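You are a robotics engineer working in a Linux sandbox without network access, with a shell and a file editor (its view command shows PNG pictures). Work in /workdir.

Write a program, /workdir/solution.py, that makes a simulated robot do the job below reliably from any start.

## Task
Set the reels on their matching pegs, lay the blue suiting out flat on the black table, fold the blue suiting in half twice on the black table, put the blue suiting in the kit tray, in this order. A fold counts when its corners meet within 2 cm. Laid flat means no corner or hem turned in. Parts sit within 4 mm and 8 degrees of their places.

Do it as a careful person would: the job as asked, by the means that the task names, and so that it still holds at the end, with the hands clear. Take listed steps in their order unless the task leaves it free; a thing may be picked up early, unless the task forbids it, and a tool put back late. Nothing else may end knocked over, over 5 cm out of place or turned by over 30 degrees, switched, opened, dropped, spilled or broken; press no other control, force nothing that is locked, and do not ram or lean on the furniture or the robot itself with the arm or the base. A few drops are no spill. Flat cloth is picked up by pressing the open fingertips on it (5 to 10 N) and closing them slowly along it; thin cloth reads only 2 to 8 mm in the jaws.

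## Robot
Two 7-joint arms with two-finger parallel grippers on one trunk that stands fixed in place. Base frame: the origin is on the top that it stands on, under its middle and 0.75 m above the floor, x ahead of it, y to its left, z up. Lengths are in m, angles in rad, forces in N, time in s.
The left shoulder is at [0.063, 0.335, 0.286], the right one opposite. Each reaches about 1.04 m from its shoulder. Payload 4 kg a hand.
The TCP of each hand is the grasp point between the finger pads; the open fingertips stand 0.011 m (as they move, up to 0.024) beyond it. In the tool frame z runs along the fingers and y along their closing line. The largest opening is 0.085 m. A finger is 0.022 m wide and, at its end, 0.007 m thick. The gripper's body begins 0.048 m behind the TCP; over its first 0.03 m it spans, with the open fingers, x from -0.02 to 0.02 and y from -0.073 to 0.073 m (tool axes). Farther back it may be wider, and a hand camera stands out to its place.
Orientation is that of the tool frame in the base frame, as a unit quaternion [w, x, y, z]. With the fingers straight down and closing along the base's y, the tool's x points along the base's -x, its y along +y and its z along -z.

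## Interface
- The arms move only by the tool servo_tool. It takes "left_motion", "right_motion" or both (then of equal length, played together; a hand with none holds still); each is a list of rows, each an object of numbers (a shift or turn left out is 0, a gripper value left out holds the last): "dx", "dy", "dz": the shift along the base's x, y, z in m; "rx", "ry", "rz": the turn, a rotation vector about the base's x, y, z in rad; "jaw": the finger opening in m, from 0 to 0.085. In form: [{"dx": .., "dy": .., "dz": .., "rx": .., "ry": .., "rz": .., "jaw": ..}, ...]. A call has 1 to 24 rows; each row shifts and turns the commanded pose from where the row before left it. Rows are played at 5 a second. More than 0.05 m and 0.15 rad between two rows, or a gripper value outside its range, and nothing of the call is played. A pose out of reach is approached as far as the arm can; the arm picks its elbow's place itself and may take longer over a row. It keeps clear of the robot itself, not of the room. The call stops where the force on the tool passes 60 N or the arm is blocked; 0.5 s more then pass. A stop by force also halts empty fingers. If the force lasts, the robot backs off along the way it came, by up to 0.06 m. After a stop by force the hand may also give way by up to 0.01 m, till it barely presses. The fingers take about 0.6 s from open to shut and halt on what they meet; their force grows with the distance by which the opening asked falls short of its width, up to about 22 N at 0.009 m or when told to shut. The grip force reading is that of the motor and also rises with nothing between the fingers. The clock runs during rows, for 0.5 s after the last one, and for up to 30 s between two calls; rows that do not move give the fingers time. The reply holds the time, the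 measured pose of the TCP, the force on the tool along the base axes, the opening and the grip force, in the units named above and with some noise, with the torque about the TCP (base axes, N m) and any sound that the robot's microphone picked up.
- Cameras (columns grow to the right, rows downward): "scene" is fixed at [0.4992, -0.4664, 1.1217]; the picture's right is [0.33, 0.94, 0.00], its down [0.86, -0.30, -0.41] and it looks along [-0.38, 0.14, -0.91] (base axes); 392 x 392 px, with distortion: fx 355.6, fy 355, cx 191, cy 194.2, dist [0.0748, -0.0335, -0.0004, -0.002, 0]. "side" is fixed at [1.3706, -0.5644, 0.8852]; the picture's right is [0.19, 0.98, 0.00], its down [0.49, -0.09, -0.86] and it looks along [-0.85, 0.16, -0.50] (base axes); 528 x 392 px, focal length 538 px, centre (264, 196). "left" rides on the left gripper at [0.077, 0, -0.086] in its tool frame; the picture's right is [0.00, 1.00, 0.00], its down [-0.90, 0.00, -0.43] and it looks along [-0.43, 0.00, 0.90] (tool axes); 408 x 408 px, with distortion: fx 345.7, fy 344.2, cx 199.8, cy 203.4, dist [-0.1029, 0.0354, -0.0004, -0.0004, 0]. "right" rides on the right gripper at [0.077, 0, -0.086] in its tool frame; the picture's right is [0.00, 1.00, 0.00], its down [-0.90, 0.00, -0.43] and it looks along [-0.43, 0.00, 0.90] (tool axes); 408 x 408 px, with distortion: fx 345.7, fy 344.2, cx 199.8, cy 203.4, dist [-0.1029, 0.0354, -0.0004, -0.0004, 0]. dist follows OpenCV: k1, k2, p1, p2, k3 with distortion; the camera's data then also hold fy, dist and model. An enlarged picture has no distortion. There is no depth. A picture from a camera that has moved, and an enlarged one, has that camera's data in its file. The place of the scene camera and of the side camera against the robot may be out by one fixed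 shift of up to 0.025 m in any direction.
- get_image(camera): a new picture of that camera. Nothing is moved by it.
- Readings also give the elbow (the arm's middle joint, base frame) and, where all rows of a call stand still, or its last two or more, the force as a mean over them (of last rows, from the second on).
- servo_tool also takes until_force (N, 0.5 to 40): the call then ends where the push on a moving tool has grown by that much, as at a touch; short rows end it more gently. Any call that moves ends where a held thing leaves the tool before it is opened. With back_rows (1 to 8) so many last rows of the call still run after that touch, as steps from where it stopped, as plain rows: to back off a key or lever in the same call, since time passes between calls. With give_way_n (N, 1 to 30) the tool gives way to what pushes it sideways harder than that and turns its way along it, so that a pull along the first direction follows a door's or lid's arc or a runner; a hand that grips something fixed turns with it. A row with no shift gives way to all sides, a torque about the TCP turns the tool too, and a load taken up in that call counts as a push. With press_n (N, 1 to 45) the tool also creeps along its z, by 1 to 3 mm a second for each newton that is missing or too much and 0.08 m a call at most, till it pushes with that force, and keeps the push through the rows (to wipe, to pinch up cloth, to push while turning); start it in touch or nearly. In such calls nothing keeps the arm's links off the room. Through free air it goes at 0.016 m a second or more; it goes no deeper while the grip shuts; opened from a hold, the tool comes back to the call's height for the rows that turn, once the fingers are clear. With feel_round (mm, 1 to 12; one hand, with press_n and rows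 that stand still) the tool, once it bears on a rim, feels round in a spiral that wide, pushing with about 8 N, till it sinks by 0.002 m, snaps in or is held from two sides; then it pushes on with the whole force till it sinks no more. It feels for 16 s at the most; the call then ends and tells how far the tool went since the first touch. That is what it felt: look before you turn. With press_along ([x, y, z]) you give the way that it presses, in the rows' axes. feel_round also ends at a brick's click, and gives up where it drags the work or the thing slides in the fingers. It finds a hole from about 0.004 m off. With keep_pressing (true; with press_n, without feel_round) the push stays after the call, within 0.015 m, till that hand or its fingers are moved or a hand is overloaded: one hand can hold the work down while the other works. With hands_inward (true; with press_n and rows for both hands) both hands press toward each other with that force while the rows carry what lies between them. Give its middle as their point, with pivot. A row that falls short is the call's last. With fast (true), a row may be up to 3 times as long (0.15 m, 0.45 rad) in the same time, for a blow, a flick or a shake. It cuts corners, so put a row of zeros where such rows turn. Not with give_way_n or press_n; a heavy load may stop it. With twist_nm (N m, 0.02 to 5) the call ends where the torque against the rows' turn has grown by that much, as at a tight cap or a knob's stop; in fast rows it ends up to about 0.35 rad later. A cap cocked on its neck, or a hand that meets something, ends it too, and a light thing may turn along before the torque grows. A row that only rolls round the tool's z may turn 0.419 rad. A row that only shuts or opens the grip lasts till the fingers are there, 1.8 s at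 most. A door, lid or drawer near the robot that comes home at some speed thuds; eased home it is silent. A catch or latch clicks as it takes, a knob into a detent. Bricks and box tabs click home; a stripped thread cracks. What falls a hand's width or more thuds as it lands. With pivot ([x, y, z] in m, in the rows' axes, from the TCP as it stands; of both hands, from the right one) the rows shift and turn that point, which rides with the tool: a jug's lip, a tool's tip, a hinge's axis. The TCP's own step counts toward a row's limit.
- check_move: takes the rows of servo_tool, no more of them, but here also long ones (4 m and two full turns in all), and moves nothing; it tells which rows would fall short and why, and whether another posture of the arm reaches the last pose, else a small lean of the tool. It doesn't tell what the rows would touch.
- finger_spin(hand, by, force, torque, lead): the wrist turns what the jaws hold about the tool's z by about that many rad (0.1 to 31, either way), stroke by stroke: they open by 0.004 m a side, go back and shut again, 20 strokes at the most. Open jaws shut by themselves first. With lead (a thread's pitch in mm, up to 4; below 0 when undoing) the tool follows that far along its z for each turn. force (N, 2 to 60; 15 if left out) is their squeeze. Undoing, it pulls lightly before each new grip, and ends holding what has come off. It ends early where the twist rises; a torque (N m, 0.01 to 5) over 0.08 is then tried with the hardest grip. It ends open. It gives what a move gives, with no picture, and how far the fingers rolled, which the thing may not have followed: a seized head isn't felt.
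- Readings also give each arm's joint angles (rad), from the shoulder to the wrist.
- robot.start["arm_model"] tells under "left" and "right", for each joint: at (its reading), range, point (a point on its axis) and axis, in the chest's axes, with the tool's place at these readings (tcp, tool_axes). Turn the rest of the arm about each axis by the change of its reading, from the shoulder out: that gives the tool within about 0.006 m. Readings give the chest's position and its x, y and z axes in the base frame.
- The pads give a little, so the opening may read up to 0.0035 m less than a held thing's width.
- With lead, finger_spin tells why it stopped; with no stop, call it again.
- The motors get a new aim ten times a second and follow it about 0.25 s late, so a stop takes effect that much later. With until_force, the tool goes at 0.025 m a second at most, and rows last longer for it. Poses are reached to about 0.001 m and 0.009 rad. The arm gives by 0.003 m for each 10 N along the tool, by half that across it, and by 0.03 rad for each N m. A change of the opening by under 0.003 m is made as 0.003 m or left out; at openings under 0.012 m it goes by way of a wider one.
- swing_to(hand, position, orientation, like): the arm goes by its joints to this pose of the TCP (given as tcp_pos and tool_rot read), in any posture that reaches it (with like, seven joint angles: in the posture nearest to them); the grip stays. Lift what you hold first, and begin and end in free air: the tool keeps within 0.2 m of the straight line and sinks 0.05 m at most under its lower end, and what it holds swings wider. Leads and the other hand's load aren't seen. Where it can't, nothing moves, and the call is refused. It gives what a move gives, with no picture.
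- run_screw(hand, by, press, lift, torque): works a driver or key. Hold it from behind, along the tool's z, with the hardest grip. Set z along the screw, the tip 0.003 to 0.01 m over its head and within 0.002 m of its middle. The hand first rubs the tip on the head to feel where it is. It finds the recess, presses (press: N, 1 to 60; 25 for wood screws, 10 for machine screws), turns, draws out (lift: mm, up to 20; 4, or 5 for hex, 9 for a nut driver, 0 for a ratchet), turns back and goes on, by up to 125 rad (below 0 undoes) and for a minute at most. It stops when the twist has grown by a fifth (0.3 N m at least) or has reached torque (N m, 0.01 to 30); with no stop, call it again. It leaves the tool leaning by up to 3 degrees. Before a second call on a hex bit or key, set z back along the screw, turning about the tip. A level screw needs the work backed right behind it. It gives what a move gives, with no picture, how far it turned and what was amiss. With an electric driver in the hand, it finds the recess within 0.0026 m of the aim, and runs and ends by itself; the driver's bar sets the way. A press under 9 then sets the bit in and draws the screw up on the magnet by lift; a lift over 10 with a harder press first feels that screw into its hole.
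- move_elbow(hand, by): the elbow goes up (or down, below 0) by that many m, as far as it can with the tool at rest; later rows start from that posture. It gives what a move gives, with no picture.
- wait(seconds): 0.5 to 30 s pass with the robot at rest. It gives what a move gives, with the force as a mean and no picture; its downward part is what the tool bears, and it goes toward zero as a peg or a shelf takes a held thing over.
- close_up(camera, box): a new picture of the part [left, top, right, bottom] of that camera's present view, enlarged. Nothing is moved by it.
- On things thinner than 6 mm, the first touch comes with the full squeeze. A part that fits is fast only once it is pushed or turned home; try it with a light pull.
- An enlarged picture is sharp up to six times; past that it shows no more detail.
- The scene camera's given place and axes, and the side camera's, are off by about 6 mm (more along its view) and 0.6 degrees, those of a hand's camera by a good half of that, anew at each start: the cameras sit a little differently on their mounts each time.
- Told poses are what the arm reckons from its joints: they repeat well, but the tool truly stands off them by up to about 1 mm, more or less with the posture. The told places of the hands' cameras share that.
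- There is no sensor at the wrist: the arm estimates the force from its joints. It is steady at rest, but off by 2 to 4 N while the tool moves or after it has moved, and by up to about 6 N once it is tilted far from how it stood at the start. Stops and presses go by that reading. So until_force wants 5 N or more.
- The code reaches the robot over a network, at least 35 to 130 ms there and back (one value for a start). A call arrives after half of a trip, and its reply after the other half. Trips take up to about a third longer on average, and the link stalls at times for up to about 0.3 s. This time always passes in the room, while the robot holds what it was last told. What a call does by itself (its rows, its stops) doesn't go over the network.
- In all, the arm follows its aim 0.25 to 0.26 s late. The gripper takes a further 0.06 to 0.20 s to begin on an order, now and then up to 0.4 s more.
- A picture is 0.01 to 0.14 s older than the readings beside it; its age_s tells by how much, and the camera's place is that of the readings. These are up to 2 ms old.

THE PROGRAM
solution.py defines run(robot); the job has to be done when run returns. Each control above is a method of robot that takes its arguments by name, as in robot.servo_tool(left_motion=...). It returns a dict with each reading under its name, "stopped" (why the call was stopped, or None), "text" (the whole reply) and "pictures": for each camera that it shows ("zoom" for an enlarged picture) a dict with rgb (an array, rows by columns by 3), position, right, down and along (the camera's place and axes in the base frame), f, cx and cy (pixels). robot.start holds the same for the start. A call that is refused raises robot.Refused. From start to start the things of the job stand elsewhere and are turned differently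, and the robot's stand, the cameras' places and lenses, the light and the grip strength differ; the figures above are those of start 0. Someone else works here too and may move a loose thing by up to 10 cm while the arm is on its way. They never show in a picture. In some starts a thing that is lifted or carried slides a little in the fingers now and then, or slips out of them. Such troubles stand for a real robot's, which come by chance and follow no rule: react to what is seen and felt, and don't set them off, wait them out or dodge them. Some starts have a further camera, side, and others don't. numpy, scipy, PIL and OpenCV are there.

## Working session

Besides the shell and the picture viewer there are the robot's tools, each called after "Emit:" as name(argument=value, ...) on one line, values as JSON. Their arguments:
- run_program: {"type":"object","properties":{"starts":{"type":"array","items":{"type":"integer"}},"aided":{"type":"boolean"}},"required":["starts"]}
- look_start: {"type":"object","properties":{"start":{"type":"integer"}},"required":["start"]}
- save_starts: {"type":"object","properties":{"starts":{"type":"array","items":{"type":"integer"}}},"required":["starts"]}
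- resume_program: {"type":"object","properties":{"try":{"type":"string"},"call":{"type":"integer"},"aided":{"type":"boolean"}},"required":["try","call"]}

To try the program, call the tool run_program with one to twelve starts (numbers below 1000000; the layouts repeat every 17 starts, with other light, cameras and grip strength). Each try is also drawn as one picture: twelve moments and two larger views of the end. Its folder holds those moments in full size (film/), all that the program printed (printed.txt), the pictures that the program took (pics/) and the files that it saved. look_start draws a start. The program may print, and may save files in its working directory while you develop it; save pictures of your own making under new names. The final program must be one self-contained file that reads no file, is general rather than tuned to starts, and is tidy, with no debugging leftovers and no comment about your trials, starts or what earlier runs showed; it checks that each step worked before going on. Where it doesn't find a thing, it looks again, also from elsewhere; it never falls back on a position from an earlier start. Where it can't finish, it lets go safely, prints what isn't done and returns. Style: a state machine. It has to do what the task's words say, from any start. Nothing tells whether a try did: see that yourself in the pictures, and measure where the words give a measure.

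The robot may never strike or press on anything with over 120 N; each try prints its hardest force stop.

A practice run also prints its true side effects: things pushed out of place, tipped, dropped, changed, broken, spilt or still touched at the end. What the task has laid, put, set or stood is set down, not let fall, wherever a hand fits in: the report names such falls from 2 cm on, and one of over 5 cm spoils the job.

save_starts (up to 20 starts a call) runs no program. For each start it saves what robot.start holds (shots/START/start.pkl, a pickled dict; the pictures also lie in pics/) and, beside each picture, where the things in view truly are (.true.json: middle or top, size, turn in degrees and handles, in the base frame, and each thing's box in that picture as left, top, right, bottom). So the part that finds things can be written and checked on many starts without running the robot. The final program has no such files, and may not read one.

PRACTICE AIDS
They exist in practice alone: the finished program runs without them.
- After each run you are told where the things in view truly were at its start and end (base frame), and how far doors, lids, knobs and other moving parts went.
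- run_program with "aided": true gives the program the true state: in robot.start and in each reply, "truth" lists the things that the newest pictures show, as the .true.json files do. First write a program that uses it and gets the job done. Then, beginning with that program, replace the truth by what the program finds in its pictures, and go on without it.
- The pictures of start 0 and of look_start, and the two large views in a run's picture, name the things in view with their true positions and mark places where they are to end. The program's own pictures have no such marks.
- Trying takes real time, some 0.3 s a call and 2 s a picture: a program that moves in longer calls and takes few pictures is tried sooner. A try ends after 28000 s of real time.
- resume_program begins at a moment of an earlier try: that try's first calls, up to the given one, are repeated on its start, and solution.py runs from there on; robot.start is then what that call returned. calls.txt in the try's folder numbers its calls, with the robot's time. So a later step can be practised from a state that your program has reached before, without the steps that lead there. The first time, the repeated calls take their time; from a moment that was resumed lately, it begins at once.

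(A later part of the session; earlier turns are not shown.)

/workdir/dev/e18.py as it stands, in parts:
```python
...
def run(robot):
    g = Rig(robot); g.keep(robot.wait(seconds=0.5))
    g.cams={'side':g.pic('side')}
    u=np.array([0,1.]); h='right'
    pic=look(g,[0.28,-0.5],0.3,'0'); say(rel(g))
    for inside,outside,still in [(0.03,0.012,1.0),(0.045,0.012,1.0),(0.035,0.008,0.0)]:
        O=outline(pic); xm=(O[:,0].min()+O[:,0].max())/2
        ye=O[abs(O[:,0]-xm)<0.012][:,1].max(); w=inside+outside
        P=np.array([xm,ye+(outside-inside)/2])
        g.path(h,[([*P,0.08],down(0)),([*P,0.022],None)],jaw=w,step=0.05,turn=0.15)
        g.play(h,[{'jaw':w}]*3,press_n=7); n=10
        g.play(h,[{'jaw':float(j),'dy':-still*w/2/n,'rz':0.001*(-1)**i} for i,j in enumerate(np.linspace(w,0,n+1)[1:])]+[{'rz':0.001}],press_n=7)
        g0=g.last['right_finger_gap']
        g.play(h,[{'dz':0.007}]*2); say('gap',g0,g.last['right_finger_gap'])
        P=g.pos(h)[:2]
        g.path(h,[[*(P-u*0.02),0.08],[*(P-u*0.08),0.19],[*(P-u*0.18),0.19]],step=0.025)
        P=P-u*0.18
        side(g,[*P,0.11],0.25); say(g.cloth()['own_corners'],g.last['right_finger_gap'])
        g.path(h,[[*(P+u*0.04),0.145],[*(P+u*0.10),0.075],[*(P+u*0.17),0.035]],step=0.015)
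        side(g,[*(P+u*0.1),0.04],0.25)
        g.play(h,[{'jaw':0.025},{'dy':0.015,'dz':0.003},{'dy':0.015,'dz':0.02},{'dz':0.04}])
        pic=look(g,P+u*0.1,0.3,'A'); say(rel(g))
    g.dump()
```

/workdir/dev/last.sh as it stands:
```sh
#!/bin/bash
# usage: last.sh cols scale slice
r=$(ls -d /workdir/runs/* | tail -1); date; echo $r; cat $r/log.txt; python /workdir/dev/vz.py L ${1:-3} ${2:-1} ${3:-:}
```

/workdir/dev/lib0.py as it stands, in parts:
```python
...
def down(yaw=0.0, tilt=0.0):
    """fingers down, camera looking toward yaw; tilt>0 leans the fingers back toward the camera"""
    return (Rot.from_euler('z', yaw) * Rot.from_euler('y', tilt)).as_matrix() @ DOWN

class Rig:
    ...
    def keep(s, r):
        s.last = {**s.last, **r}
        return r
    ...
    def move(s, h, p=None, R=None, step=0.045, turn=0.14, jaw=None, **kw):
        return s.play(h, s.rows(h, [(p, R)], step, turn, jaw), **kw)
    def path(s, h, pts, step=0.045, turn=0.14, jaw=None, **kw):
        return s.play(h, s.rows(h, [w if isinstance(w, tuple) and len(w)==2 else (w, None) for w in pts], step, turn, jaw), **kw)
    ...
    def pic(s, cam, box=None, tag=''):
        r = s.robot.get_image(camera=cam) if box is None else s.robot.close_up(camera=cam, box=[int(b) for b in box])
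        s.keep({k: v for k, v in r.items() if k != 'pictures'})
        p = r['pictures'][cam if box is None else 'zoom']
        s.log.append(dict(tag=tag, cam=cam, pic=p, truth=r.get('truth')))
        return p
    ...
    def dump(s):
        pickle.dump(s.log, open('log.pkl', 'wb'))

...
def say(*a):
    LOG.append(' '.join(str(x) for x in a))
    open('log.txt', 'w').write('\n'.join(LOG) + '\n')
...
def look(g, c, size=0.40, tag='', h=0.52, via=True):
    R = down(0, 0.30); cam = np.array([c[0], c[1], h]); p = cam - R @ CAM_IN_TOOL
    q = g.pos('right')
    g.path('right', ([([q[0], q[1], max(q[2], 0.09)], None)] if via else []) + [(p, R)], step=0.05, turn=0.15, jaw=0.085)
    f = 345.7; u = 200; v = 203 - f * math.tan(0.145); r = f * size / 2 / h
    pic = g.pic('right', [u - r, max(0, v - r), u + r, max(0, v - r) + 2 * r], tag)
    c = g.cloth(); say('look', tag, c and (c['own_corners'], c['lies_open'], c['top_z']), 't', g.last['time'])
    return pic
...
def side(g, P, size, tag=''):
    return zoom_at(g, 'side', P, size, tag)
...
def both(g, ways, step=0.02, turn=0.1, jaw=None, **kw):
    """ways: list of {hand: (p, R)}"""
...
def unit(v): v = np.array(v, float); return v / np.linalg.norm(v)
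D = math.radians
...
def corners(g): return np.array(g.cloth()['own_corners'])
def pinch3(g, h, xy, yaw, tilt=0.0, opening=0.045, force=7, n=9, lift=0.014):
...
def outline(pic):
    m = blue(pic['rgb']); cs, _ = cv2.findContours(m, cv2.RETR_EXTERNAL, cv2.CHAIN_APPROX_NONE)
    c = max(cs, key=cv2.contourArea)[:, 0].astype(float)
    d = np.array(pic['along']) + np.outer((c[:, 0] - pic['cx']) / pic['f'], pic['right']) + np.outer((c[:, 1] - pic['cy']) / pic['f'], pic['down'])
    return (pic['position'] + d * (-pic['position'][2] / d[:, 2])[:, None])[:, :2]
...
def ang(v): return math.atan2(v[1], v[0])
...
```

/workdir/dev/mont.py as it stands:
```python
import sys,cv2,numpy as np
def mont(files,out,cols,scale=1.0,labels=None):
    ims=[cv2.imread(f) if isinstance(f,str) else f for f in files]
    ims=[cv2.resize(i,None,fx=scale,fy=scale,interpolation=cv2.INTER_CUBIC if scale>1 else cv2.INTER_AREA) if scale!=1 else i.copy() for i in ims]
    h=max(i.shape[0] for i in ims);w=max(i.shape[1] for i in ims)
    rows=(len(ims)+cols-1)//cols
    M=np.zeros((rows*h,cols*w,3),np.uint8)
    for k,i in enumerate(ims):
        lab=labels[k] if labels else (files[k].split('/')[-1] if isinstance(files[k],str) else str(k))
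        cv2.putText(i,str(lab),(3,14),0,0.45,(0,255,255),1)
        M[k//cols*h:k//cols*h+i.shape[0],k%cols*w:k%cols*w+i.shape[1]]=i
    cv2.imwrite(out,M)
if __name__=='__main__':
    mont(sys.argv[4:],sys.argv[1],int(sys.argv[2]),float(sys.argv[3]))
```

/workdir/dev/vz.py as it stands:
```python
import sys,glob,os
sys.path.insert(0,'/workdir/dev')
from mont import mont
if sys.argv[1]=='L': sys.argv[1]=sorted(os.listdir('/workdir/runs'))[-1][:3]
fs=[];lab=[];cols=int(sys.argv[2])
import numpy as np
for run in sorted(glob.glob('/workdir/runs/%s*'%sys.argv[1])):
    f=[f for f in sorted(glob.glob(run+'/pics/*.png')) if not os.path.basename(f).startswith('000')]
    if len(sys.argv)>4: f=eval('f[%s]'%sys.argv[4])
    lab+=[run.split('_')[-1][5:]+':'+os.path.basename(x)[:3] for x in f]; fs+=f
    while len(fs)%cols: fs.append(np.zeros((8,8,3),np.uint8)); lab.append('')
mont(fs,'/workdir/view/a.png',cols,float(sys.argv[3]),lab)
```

View /workdir/view/a.png

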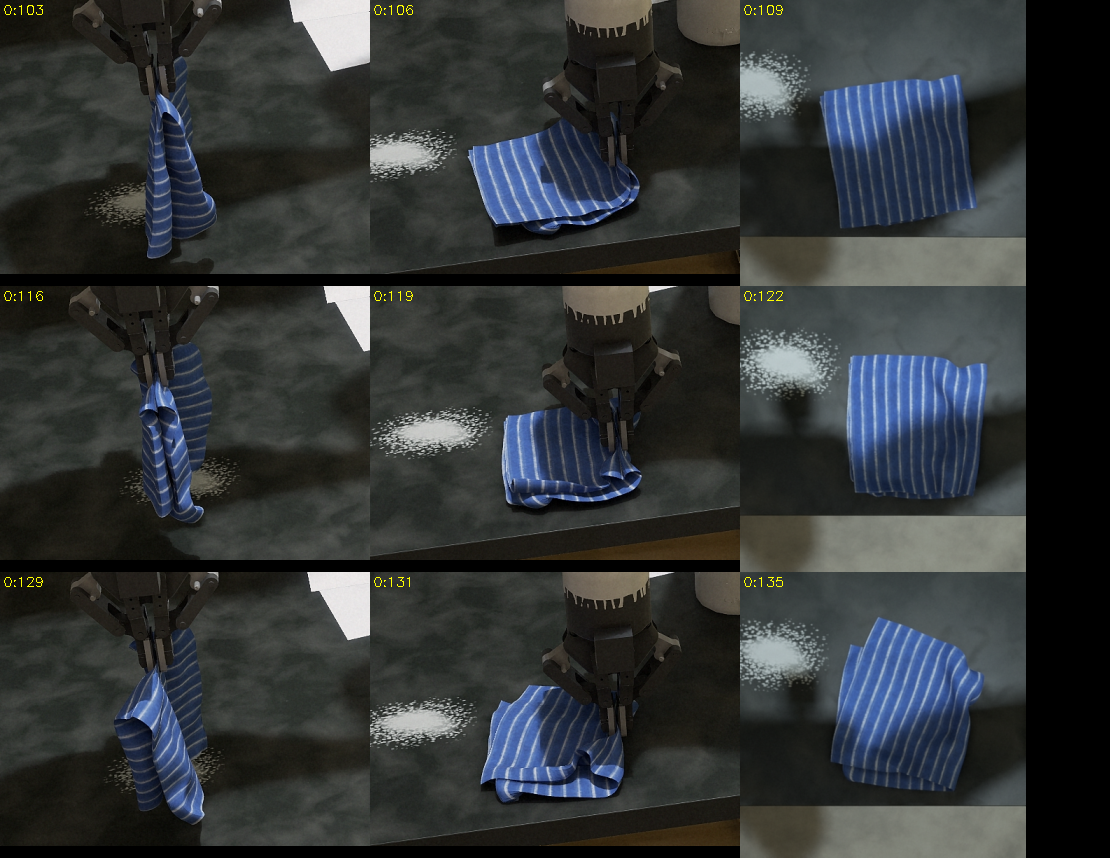

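```bash
cd /workdir
cat runs/020_start0/calls.txt | sed -n 48,62p | tr '\n' ';'
cat > dev/e19.py <<'EOF'
def run(robot):
    g = Rig(robot); g.keep(robot.wait(seconds=0.5))
    g.cams={'side':g.pic('side')}
    w=0.04; T=D(45)
    def two(rows,**kw): g.keep(robot.servo_tool(left_motion=rows,right_motion=rows,**kw))
    for v,(xe,lip) in enumerate([(0.385,0.008),(0.40,0.002),(0.378,0.008)]):
        C=corners(g)[:,:2]; C=C[np.argsort(C[:,0])[:2]]; B,A=C[np.argsort(C[:,1])]
        ey=unit(A-B); ex=np.array([ey[1],-ey[0]]); a=ang(ex)
        PR=B+ex*(lip+w/2)+ey*0.02; PL=A+ex*(lip+w/2)-ey*0.02
        if PL[1]<-0.55 or PL[0]<0.13: say('out of zone'); break
        sep=0.245
        if pinch3(g,'right',PR,a+D(90),0,w)<0.001: break
        if pinch3(g,'left',PL,min(a+D(90),D(80)),T,w)<0.001: break
        def at(x,z,az=90): return {'left':([x,-0.49,z],down(D(az),T)),'right':([x,-0.49-sep,z],down(D(90)))}
        both(g,[at(0.17,0.15,80),at(0.14,0.32,65)],step=0.035)
        both(g,[at(0.165,0.27,70),at(0.24,0.17,80),at(0.34,0.07),at(xe,0.055),at(xe,0.03)],step=0.025)
        side(g,[0.33,-0.6,0.02],0.36)
        two([{'jaw':0.03},{'dx':0.01,'dz':0.01},{'dz':0.03},{'dz':0.04}])
        g.move('left',[0.42,-0.27,0.2])
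        look(g,[0.22,-0.6],0.42,'laid')
        side(g,[0.33,-0.6,0.0],0.36)
    g.dump()
EOF
cat dev/lib0.py dev/e19.py > solution.py
```

```text
48 96.1 s servo_tool;49 99.3 s servo_tool;50 99.3 s close_up;51 103.8 s servo_tool;52 103.9 s close_up;53 106.3 s servo_tool;54 108.8 s servo_tool;55 113.1 s servo_tool;56 113.1 s close_up;57 115.6 s servo_tool;58 116.4 s servo_tool;59 117.8 s servo_tool;60 120.5 s servo_tool;61 120.6 s close_up;62 123.8 s servo_tool;
```

Emit:
resume_program(try="runs/020_start0", call=56, aided=true)

```text
start 0: the program ran to its end; ended at 208 s after 50 calls; force stops 0; side effects: none; picture: runs/022_start0/film.png
truly, at the start (base frame, m): kit tray middle [0.19, -0.056, 0.02], turned -4.0 degrees; cream thread reel middle [0.235, -0.129, 0.031], turned -4.0 degrees; teal thread reel middle [0.131, -0.114, 0.031], turned -4.0 degrees; orange thread reel middle [0.149, -0.033, 0.031], turned -4.0 degrees; purple thread reel middle [0.246, -0.048, 0.031], turned -4.0 degrees; blue suiting middle [0.043, -0.79, 0.013], its own corners [[-0.052, -0.8, 0.0], [-0.028, -0.708, 0.0], [0.006, -0.696, 0.003], [0.137, -0.892, 0.0]], 33% lying open; black table top [-0.057, -0.129, 0.0], turned 90.0 degrees; kit tray top [0.188, -0.086, 0.005], turned -4.0 degrees
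truly, at the end (base frame, m): kit tray middle [0.19, -0.056, 0.02], turned -4.0 degrees; cream thread reel middle [0.235, -0.129, 0.031], turned -4.0 degrees; teal thread reel middle [0.131, -0.114, 0.031], turned -4.0 degrees; orange thread reel middle [0.149, -0.033, 0.031], turned -4.0 degrees; purple thread reel middle [0.246, -0.048, 0.031], turned -4.0 degrees; blue suiting middle [0.3, -0.608, -0.006], its own corners [[0.393, -0.757, -0.055], [0.407, -0.477, -0.056], [0.178, -0.459, 0.003], [0.192, -0.752, 0.012]], 72% lying open; black table top [-0.057, -0.129, 0.0], turned 90.0 degrees; kit tray top [0.188, -0.086, 0.005], turned -4.0 degrees
```

```bash
cd /workdir; dev/last.sh 3 0.8 -9:
```

```text
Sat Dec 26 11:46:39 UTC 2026
/workdir/runs/022_start0
pinch right [0.172, -0.723] z 0.0234 7.3 0.0251 gap 0.002 0.002 dt 4.7
pinch left [0.19, -0.477] z 0.0244 5.8 0.0261 gap 0.0048 0.0016 dt 6.1
both err [0.001, -0.0, 0.0] [-0.001, 0.0, 0.0] gaps 0.0016 0.002 F [2.3, 1.6, -3.9] [2.6, -0.7, 0.3]
both err [-0.0, -0.0, -0.001] [0.001, -0.001, -0.0] gaps 0.0016 0.002 F [1.5, 0.2, -3.4] [1.2, 1.5, 2.1]
look laid ([[0.394, -0.754, -0.071], [0.402, -0.473, -0.048], [0.202, -0.462, 0.0], [0.159, -0.75, 0.005]], 0.73, 0.021) t 145.5
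pinch right [0.184, -0.733] z 0.0234 8.2 0.0262 gap 0.0064 0.0016 dt 5.2
pinch left [0.221, -0.485] z 0.0243 5.6 0.0261 gap 0.0016 0.0016 dt 4.8
both err [0.0, 0.0, 0.003] [0.0, 0.0, 0.0] gaps 0.0016 0.0016 F [3.4, 1.9, -3.6] [1.2, 1.7, 1.0]
both err [0.0, 0.0, -0.001] [0.0, -0.0, -0.001] gaps 0.0016 0.0016 F [2.8, -0.6, -4.0] [0.9, 1.2, 0.7]
look laid ([[0.172, -0.753, 0.0], [0.187, -0.458, 0.0], [0.392, -0.471, -0.092], [0.393, -0.756, -0.078]], 0.73, 0.005) t 177.1
pinch right [0.201, -0.734] z 0.0234 7.4 0.0253 gap 0.002 0.002 dt 4.7
pinch left [0.214, -0.479] z 0.025 5.8 0.0265 gap 0.0048 0.0016 dt 6.0
both err [0.0, 0.001, -0.001] [-0.001, 0.0, 0.0] gaps 0.0016 0.002 F [0.9, 0.5, -4.2] [0.9, 1.0, 0.3]
both err [0.001, -0.0, 0.001] [0.001, 0.0, -0.0] gaps 0.0016 0.002 F [0.9, 1.1, -3.9] [0.8, 0.9, -0.3]
look laid ([[0.393, -0.757, -0.055], [0.407, -0.477, -0.056], [0.178, -0.459, 0.003], [0.192, -0.752, 0.012]], 0.72, 0.015) t 207.8
```

View /workdir/view/a.png

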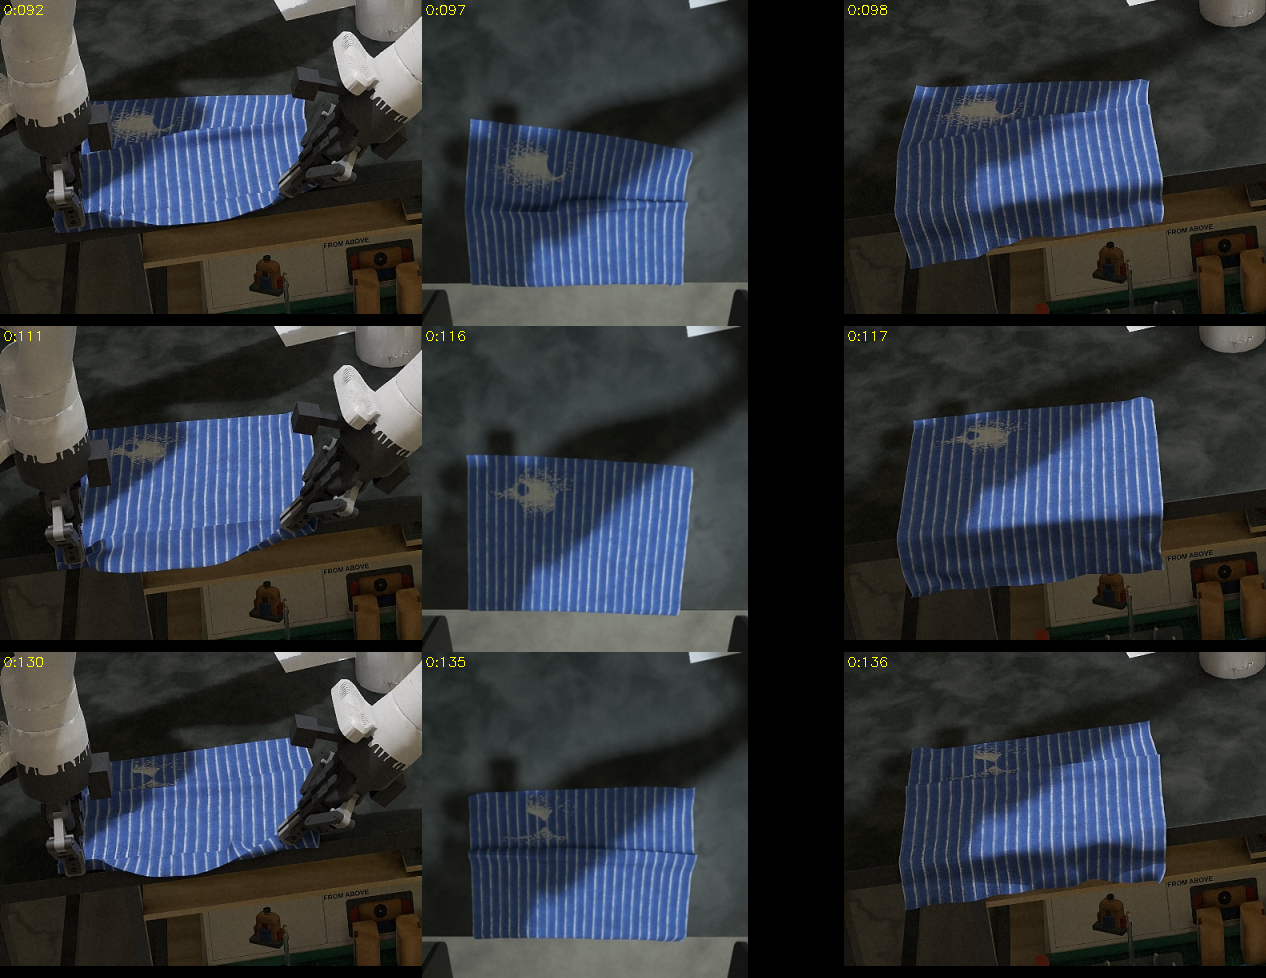

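```bash
cd /workdir
python - <<'EOF'
import pickle,numpy as np,json
st=pickle.load(open('/workdir/shots/0/start.pkl','rb'))
print(st.keys())
m=st['arm_model']
print(json.dumps(m['right'])[:1500])
print([ (j['range']) for j in m['left']['joints']] if 'joints' in m['left'] else m['left'].keys())
for s in range(17):
    t=json.load(open(f'/workdir/shots/{s}/pics/000_scene.true.json'))['things']
    tb=[x for x in t if x['name']=='black table'][0]; g=[x for x in t if x['name']=='kit tray' and 'top' in x][0]; k=[x for x in t if x['name']=='kit tray' and 'centre' in x][0]
    st=pickle.load(open(f'/workdir/shots/{s}/start.pkl','rb'))
    print(s,tb['top'],tb['size'],tb['yaw'],g['top'],g['size'],g['yaw'],st['chest position'],list(st['pictures']))
EOF
```

```text
dict_keys(['stopped', 'text', 'time', 'left_tcp_pos', 'left_tool_rot', 'left_ft_force', 'left_ft_torque', 'left_finger_gap', 'left_gripper_force', 'left_joint angles', 'left_elbow', 'right_tcp_pos', 'right_tool_rot', 'right_ft_force', 'right_ft_torque', 'right_finger_gap', 'right_gripper_force', 'right_joint angles', 'right_elbow', 'chest position', 'chest axes', 'pictures', 'arm_model'])
{"at": [-0.60545, 0.37664, 0.16616, 1.43676, -0.06248, 1.33221, -2.36684], "range": [[-3.05433, 3.05433], [-2.19911, 2.19911], [-3.05433, 3.05433], [0.03491, 2.53073], [-3.05433, 3.05433], [-2.04204, 2.04204], [-3.05433, 3.05433]], "point": [[0.06, -0.33, -0.1283], [0.0569, -0.3344, 0.0], [0.1169, -0.3837, 0.1957], [0.1849, -0.4231, 0.3909], [0.334, -0.5602, 0.3415], [0.4077, -0.6322, 0.3166], [0.408, -0.6322, 0.1491]], "axis": [[0.0, 0.0, 1.0], [0.5691, 0.8222, 0.0], [-0.3024, 0.2093, -0.9299], [0.6878, 0.7234, -0.0608], [-0.6944, 0.6801, 0.2352], [0.6997, 0.7145, -0.0001], [-0.0007, 0.0009, 1.0]], "slides": [false, false, false, false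, false, false, false], "tcp": [0.4081, -0.6323, 0.0071], "tool_axes": [[-1.0, 0.0002, -0.0007], [0.0002, 1.0, -0.0009], [0.0007, -0.0009, -1.0]]}
dict_keys(['at', 'range', 'point', 'axis', 'slides', 'tcp', 'tool_axes'])
0 [-0.057, -0.129, 0.0] [1.583, 0.855] 90.0 [0.188, -0.086, 0.005] [0.22, 0.219] -4.0 [-0.0001, -0.0, 0.2859] ['scene', 'right', 'left', 'side']
1 [-0.057, -0.128, 0.0] [1.583, 0.855] 90.0 [0.2, -0.105, 0.005] [0.22, 0.219] 3.0 [0.0, 0.0002, 0.2858] ['scene', 'right', 'left', 'side']
2 [-0.057, -0.129, 0.0] [1.583, 0.855] 90.0 [0.252, -0.155, 0.005] [0.22, 0.219] 89.0 [-0.0001, -0.0, 0.2856] ['scene', 'right', 'left', 'side']
3 [-0.057, -0.128, 0.0] [1.583, 0.855] 90.0 [0.23, -0.07, 0.005] [0.22, 0.219] 172.0 [0.0001, -0.0002, 0.2859] ['scene', 'right', 'left', 'side']
4 [-0.057, -0.128, 0.0] [1.583, 0.855] 90.0 [0.219, -0.101, 0.005] [0.22, 0.219] -2.0 [-0.0, -0.0, 0.2856] ['scene', 'right', 'left', 'side']
5 [-0.057, -0.128, 0.0] [1.583, 0.855] 90.0 [0.242, -0.104, 0.005] [0.22, 0.219] 9.0 [-0.0001, -0.0, 0.2858] ['scene', 'right', 'left', 'side']
6 [-0.057, -0.228, 0.0] [1.583, 0.855] 90.0 [0.183, -0.063, 0.005] [0.22, 0.219] 179.0 [-0.0001, 0.0001, 0.2858] ['scene', 'right', 'left', 'side']
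7 [-0.057, -0.128, 0.0] [1.583, 0.855] 90.0 [0.187, 0.012, 0.005] [0.22, 0.219] -174.0 [-0.0001, -0.0001, 0.2859] ['scene', 'right', 'left', 'side']
8 [-0.057, -0.128, 0.0] [1.583, 0.855] 90.0 [0.218, -0.061, 0.005] [0.22, 0.219] 165.0 [-0.0001, -0.0001, 0.2857] ['scene', 'right', 'left', 'side']
9 [-0.057, -0.129, 0.0] [1.583, 0.855] 90.0 [0.231, -0.099, 0.005] [0.22, 0.219] -8.0 [0.0002, -0.0001, 0.2858] ['scene', 'right', 'left', 'side']
10 [-0.057, -0.129, 0.0] [1.583, 0.855] 90.0 [0.235, -0.032, 0.005] [0.22, 0.219] 5.0 [0.0, 0.0, 0.2858] ['scene', 'right', 'left', 'side']
11 [-0.057, -0.129, 0.0] [1.583, 0.855] 90.0 [0.225, -0.043, 0.005] [0.22, 0.219] -4.0 [-0.0002, 0.0001, 0.2858] ['scene', 'right', 'left', 'side']
12 [-0.057, -0.128, 0.0] [1.583, 0.855] 90.0 [0.229, 0.013, 0.005] [0.22, 0.219] -169.0 [0.0001, 0.0, 0.2858] ['scene', 'right', 'left', 'side']
13 [-0.057, -0.129, 0.0] [1.583, 0.855] 90.0 [0.2, -0.066, 0.005] [0.22, 0.219] -172.0 [0.0002, 0.0001, 0.2858] ['scene', 'right', 'left', 'side']
14 [-0.057, -0.129, 0.0] [1.583, 0.855] 90.0 [0.197, -0.077, 0.005] [0.22, 0.219] 8.0 [-0.0001, 0.0001, 0.2857] ['scene', 'right', 'left', 'side']
15 [-0.057, -0.128, 0.0] [1.583, 0.855] 90.0 [0.225, -0.096, 0.005] [0.22, 0.219] 11.0 [0.0001, 0.0, 0.2857] ['scene', 'right', 'left', 'side']
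16 [-0.057, -0.128, 0.0] [1.583, 0.855] 90.0 [0.235, -0.137, 0.005] [0.22, 0.219] 1.0 [-0.0, 0.0, 0.2859] ['scene', 'right', 'left', 'side']
```

```bash
cd /workdir; mkdir -p src; cat > src/10_head.py <<'EOF'
"""Reels onto their pegs; the blue suiting laid flat, folded twice and put in the kit tray.

The job is a state machine (class Job). Every state starts from a fresh look, so a slip or a
thing that was moved only sends it back to the state that deals with what is seen then.
"""
import math

import cv2
import numpy as np
from scipy import ndimage
from scipy.optimize import least_squares
from scipy.spatial.transform import Rotation

deg = math.radians

EOF
cat > src/20_geometry.py <<'EOF'

# ---------------------------------------------------------------- geometry and cameras

FINGERS_DOWN = np.diag([-1.0, 1.0, -1.0])


def unit(v):
    return np.asarray(v, float) / max(np.linalg.norm(v), 1e-9)


def heading(angle):
    return np.array([math.cos(angle), math.sin(angle)])


def bearing(v):
    return math.atan2(v[1], v[0])


def left_of(v):
    return np.array([-v[1], v[0]])


def nearest_turn(angle, to, period=2 * math.pi):
    """The angle, give or take whole periods, that lies nearest to another."""
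    return to + (angle - to + period / 2) % period - period / 2


def ramp(x, zero, one):
    return np.clip((x - zero) / (one - zero), 0.0, 1.0)


def pose(xy, z, yaw, tilt=0.0, roll=0.0):
    """A hand pose. The jaws close across yaw, tilt leans the wrist toward yaw, and roll leans it
    toward the right of yaw."""
    return np.array([xy[0], xy[1], z, yaw, tilt, roll], float)


def tool_axes(p):
    return Rotation.from_euler("ZYX", p[3:]).as_matrix() @ FINGERS_DOWN


def project(picture, points):
    """Pixels at which a picture shows points of the base frame."""
    d = np.asarray(points, float) - picture["position"]
    depth = np.maximum(d @ picture["along"], 1e-3)
    x, y = d @ picture["right"] / depth, d @ picture["down"] / depth
    if picture.get("dist") is not None:
        k1, k2, p1, p2, k3 = picture["dist"]
        r2 = np.minimum(x * x + y * y, 1.0)
        k = 1 + r2 * (k1 + r2 * (k2 + r2 * k3))
        x, y = x * k + 2 * p1 * x * y + p2 * (r2 + 2 * x * x), y * k + p1 * (r2 + 2 * y * y) + 2 * p2 * x * y
    return np.stack([picture["f"] * x + picture["cx"], picture.get("fy", picture["f"]) * y + picture["cy"]], -1)


def on_level(picture, pixels, z):
    """Where the sight lines of pixels meet the level z."""
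    pixels = np.asarray(pixels, float)
    camera = np.array([[picture["f"], 0, picture["cx"]], [0, picture.get("fy", picture["f"]), picture["cy"]], [0, 0, 1]])
    dist = np.array(picture["dist"] if picture.get("dist") is not None else [0.0] * 5, float)
    flat = cv2.undistortPoints(pixels.reshape(-1, 1, 2), camera, dist).reshape(pixels.shape)
    rays = flat[..., :1] * picture["right"] + flat[..., 1:] * picture["down"] + picture["along"]
    origin = np.asarray(picture["position"], float)
    return origin[:2] + rays[..., :2] * (z - origin[2]) / rays[..., 2:]


class TopView:
    """A picture redrawn on a level plane: rows run along x, columns along y."""

    def __init__(self, picture, centre, size, z=0.0, step=0.001):
        self.step, self.origin = step, np.asarray(centre, float)[:2] - size / 2
        ticks = np.arange(int(size / step)) * step
        self.x, self.y = np.meshgrid(self.origin[0] + ticks, self.origin[1] + ticks, indexing="ij")
        u, v = np.moveaxis(project(picture, np.dstack([self.x, self.y, np.full_like(self.x, z)])), -1, 0).astype(np.float32)
        rgb = np.asarray(picture["rgb"], np.float32)
        self.seen = (u >= 0) & (v >= 0) & (u <= rgb.shape[1] - 1) & (v <= rgb.shape[0] - 1)
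        self.rgb = cv2.remap(rgb, u, v, cv2.INTER_LINEAR, borderMode=cv2.BORDER_REPLICATE)

    def points(self, cells):
        return self.origin + np.asarray(cells, float) * self.step

    def sample(self, field, points):
        cells = (np.asarray(points, float) - self.origin) / self.step
        return ndimage.map_coordinates(field, np.moveaxis(cells, -1, 0), order=1, mode="nearest")


def blur(image, sigma):
    return cv2.GaussianBlur(np.asarray(image, np.float32), (0, 0), sigma)


def disc(radius):
    return cv2.getStructuringElement(cv2.MORPH_ELLIPSE, (2 * radius + 1, 2 * radius + 1))


def closed(mask, radius):
    return cv2.morphologyEx(mask.astype(np.uint8), cv2.MORPH_CLOSE, disc(radius)) > 0


def opened(mask, radius):
    return cv2.morphologyEx(mask.astype(np.uint8), cv2.MORPH_OPEN, disc(radius)) > 0


def grown(mask, radius):
    return cv2.dilate(mask.astype(np.uint8), disc(radius)) > 0


def largest(mask):
    labels, count = ndimage.label(mask)
    return labels == 1 + np.argmax(np.bincount(labels.ravel())[1:]) if count else mask

EOF
cat > src/40_cloth_vision.py <<'EOF'

# ---------------------------------------------------------------- seeing the cloth

SPACING = 0.002  # between the points of an outline


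def blueness(rgb):
    return (rgb[..., 2] - rgb[..., 0]) / (rgb[..., 2] + rgb[..., 0] + 16.0)


def cloth_mask(view):
    """The cloth's silhouette, or None. Colour ratios keep shadows out of it."""
    blue = blueness(blur(view.rgb, 0.9))
    smooth = blur(blue, 4)
    ground, peak = np.percentile(smooth[view.seen], [35, 99])
    if peak - ground < 0.12:
        return None
    core = largest(opened((smooth > (ground + peak) / 2) & view.seen, 4))
    if core.sum() * view.step ** 2 < 0.004:
        return None
    around = grown(core, 25) & ~grown(core, 10) & view.seen
    ground = np.median(smooth[around]) if around.any() else ground
    level = ground + 0.45 * (np.percentile(blue[core], 60) - ground)
    mask = opened(closed((blue > level) & grown(core, 30) & view.seen, 3), 1)
    mask = ndimage.binary_fill_holes(largest(mask))
    # Chalk on the table shines through the cloth: bridge the bites that it takes out of the edge.
    red = cv2.medianBlur(view.rgb[..., 0].astype(np.uint8), 7)
    backdrop = cv2.morphologyEx(red, cv2.MORPH_OPEN, np.ones((81, 81), np.uint8))
    chalk = opened((red > 1.6 * backdrop.astype(float) + 12) & (blur(blue, 2) < level), 3)
    patches, count = ndimage.label(grown(chalk, 14))
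    for k in range(1, count + 1):
        patch = patches == k
        if (patch & mask).sum() > 100 and patch.sum() * view.step ** 2 < 0.014:
            hull = cv2.convexHull(cv2.findNonZero((patch & mask).astype(np.uint8)))
            mask = cv2.fillConvexPoly(mask.astype(np.uint8), hull, 1) > 0
    return ndimage.binary_fill_holes(mask)


class Cloth:
    """The cloth as seen from above: its outline (anticlockwise), and where that is hem or corner."""

    def __init__(self, view, mask):
        self.view, self.mask = view, mask
        self.area = mask.sum() * view.step ** 2
        self.centre = view.points(ndimage.center_of_mass(mask))
        self.cut_off = bool((mask & ~ndimage.binary_erosion(view.seen, iterations=4)).any())
        self.depth = (ndimage.distance_transform_edt(mask) - ndimage.distance_transform_edt(~mask)) * view.step
        self.outline = self.trace()
        self.stripes = self.stripe_field()
        self.hem, self.corner, self.tips = self.read_outline()

    def trace(self):
        contours, _ = cv2.findContours(self.mask.astype(np.uint8), cv2.RETR_EXTERNAL, cv2.CHAIN_APPROX_NONE)
        line = self.view.points(max(contours, key=len)[:, 0, ::-1])
        line = ndimage.gaussian_filter1d(line, 1.5, axis=0, mode="wrap")
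        if cv2.contourArea(line.astype(np.float32), oriented=True) < 0:
            line = line[::-1]
        line = np.vstack([line, line[:1]])
        run = np.r_[0, np.cumsum(np.linalg.norm(np.diff(line, axis=0), axis=1))]
        at = np.arange(0, run[-1], SPACING)
        return np.stack([np.interp(at, run, line[:, 0]), np.interp(at, run, line[:, 1])], 1)

    def stripe_field(self):
        """The stripes' direction as a complex number of twice its angle."""
        light = np.log(blur(self.view.rgb[..., :2].mean(-1), 0.8) + 8)
        gx, gy = np.gradient(light)
        square = -(gx + 1j * gy) ** 2 * (self.depth > 0.003)
        return (blur(square.real, 5) + 1j * blur(square.imag, 5)) / (blur(np.abs(square), 5) + 1e-9)

    def read_outline(self):
        """A hem runs along the stripes or straight across them; two such meet squarely at a corner."""
        z = self.outline @ [1, 1j]
        along = np.roll(z, -5) - np.roll(z, 5)
        along /= np.abs(along) + 1e-9
        inside = z + 0.008j * along
        stripes = self.view.sample(self.stripes, np.stack([inside.real, inside.imag], 1))
        match = stripes * np.conj(along) ** 2
        match = ndimage.uniform_filter1d(match.real, 5, mode="wrap") + 1j * ndimage.uniform_filter1d(match.imag, 5, mode="wrap")
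        skew = np.abs(np.angle(match ** 2)) / 4
        hem = ramp(skew, deg(20), deg(9)) * ramp(np.abs(match), 0.3, 0.6)
        signed = hem * np.sign(match.real)
        arms = ndimage.uniform_filter1d(signed, 17, mode="wrap")
        turn = np.angle((np.roll(z, -22) - np.roll(z, -6)) / (np.roll(z, 6) - np.roll(z, 22)))
        corner = np.sqrt(np.maximum(-np.roll(arms, 14) * np.roll(arms, -14), 0)) * ramp(np.abs(turn - math.pi / 2), deg(40), deg(15))
        bend = np.angle((np.roll(z, -10) - z) / (z - np.roll(z, 10)))
        tips = np.flatnonzero((bend == ndimage.maximum_filter1d(bend, 21, mode="wrap")) & (bend > deg(28)))
        return hem, ndimage.maximum_filter1d(corner, 7, mode="wrap"), tips

    def arc(self, i, j):
        """Indices of the outline from i on to j."""
        n = len(self.outline)
        return np.arange(i, i + (j - i) % n + 1) % n

    def inset(self, points):
        return self.view.sample(self.depth, points)

    def quad(self):
        """Four corners, anticlockwise, where straight lines laid on the four sides meet."""
        corners = cv2.boxPoints(cv2.minAreaRect((self.outline * 1000).astype(np.float32))) / 1000.0
        corners = corners[np.argsort([bearing(c - corners.mean(0)) for c in corners])].astype(float)
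        for reach in (0.03, 0.012, 0.006):
            lines = []
            for a, b in zip(corners, np.roll(corners, -1, 0)):
                along = unit(b - a)
                s, off = (self.outline - a) @ along, (self.outline - a) @ left_of(along)
                near = (s > 0.015) & (s < np.linalg.norm(b - a) - 0.015) & (np.abs(off) < reach)
                if near.sum() >= 10:
                    vx, vy, px, py = cv2.fitLine((self.outline[near] * 1000).astype(np.float32), cv2.DIST_L1, 0, 0.01, 0.01).ravel()
                    a, along = np.array([px, py]) / 1000.0, np.array([vx, vy], float)
                lines.append((left_of(along), left_of(along) @ a))
            corners = np.array([np.linalg.lstsq([m[0], n[0]], [m[1], n[1]], rcond=None)[0] for m, n in zip(lines[-1:] + lines[:-1], lines)])
        return corners

EOF
cat > dev/tv.py <<'EOF'
import sys,glob,pickle
sys.path.insert(0,'/workdir/dev')
from mont import mont
exec(''.join(open(f).read() for f in ['/workdir/src/10_head.py','/workdir/src/20_geometry.py','/workdir/src/40_cloth_vision.py']))
def view_of(pic):
    H,W=pic['rgb'].shape[:2]; c=on_level(pic,[[W/2,H/2],[0,H/2],[W,H/2]],0)
    return TopView(pic,c[0],np.linalg.norm(c[1]-c[2])*1.06,0.002)
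def draw(v,c,truth=None):
    im=np.ascontiguousarray((255*(np.clip(v.rgb,0,255)/255)**0.7).astype(np.uint8)[...,::-1])
    px=lambda p:tuple(int(round(a)) for a in ((np.array(p[:2])-v.origin)/v.step)[::-1])
    if c is not None:
        for p,h in zip(c.outline,c.hem): cv2.circle(im,px(p),1,(0,int(255*h),int(255*(1-h))),-1)
        for i in c.tips: cv2.circle(im,px(c.outline[i]),4,(0,255,255),1); cv2.putText(im,'%d'%(9.99*c.corner[i]),px(c.outline[i]+0.014*unit(c.outline[i]-c.centre)+[0.005,-0.005]),0,0.6,(0,255,255),2)
    if truth:
        for t in truth:
            if t.get('name')=='blue suiting':
                for p in t['own_corners']: cv2.drawMarker(im,px(p),(255,0,255),cv2.MARKER_CROSS,11,2)
    return im
if __name__=='__main__':
    ims=[];lab=[]
    for r in sorted(sum([glob.glob('/workdir/runs/'+a+'*') for a in sys.argv[3:]],[])):
        for k,e in enumerate(pickle.load(open(r+'/log.pkl','rb'))):
            if e['cam']!='right': continue
            v=view_of(e['pic']); m=cloth_mask(v); c=Cloth(v,m) if m is not None else None
            im=draw(v,c,e['truth'])
            if c is not None:
                x,y=((c.centre-v.origin)/v.step).astype(int); im=np.pad(im,((200,200),(200,200),(0,0)))[x+30:x+370,y:y+400]
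            ims.append(im); lab.append(r.split('start')[-1]+'.%d'%k)
    mont(ims,'/workdir/view/a.png',int(sys.argv[1]),float(sys.argv[2]),lab)
EOF
time python dev/tv.py 7 0.68 017 022
```

```text
real	0m6.137s
user	0m5.773s
sys	0m0.443s
```

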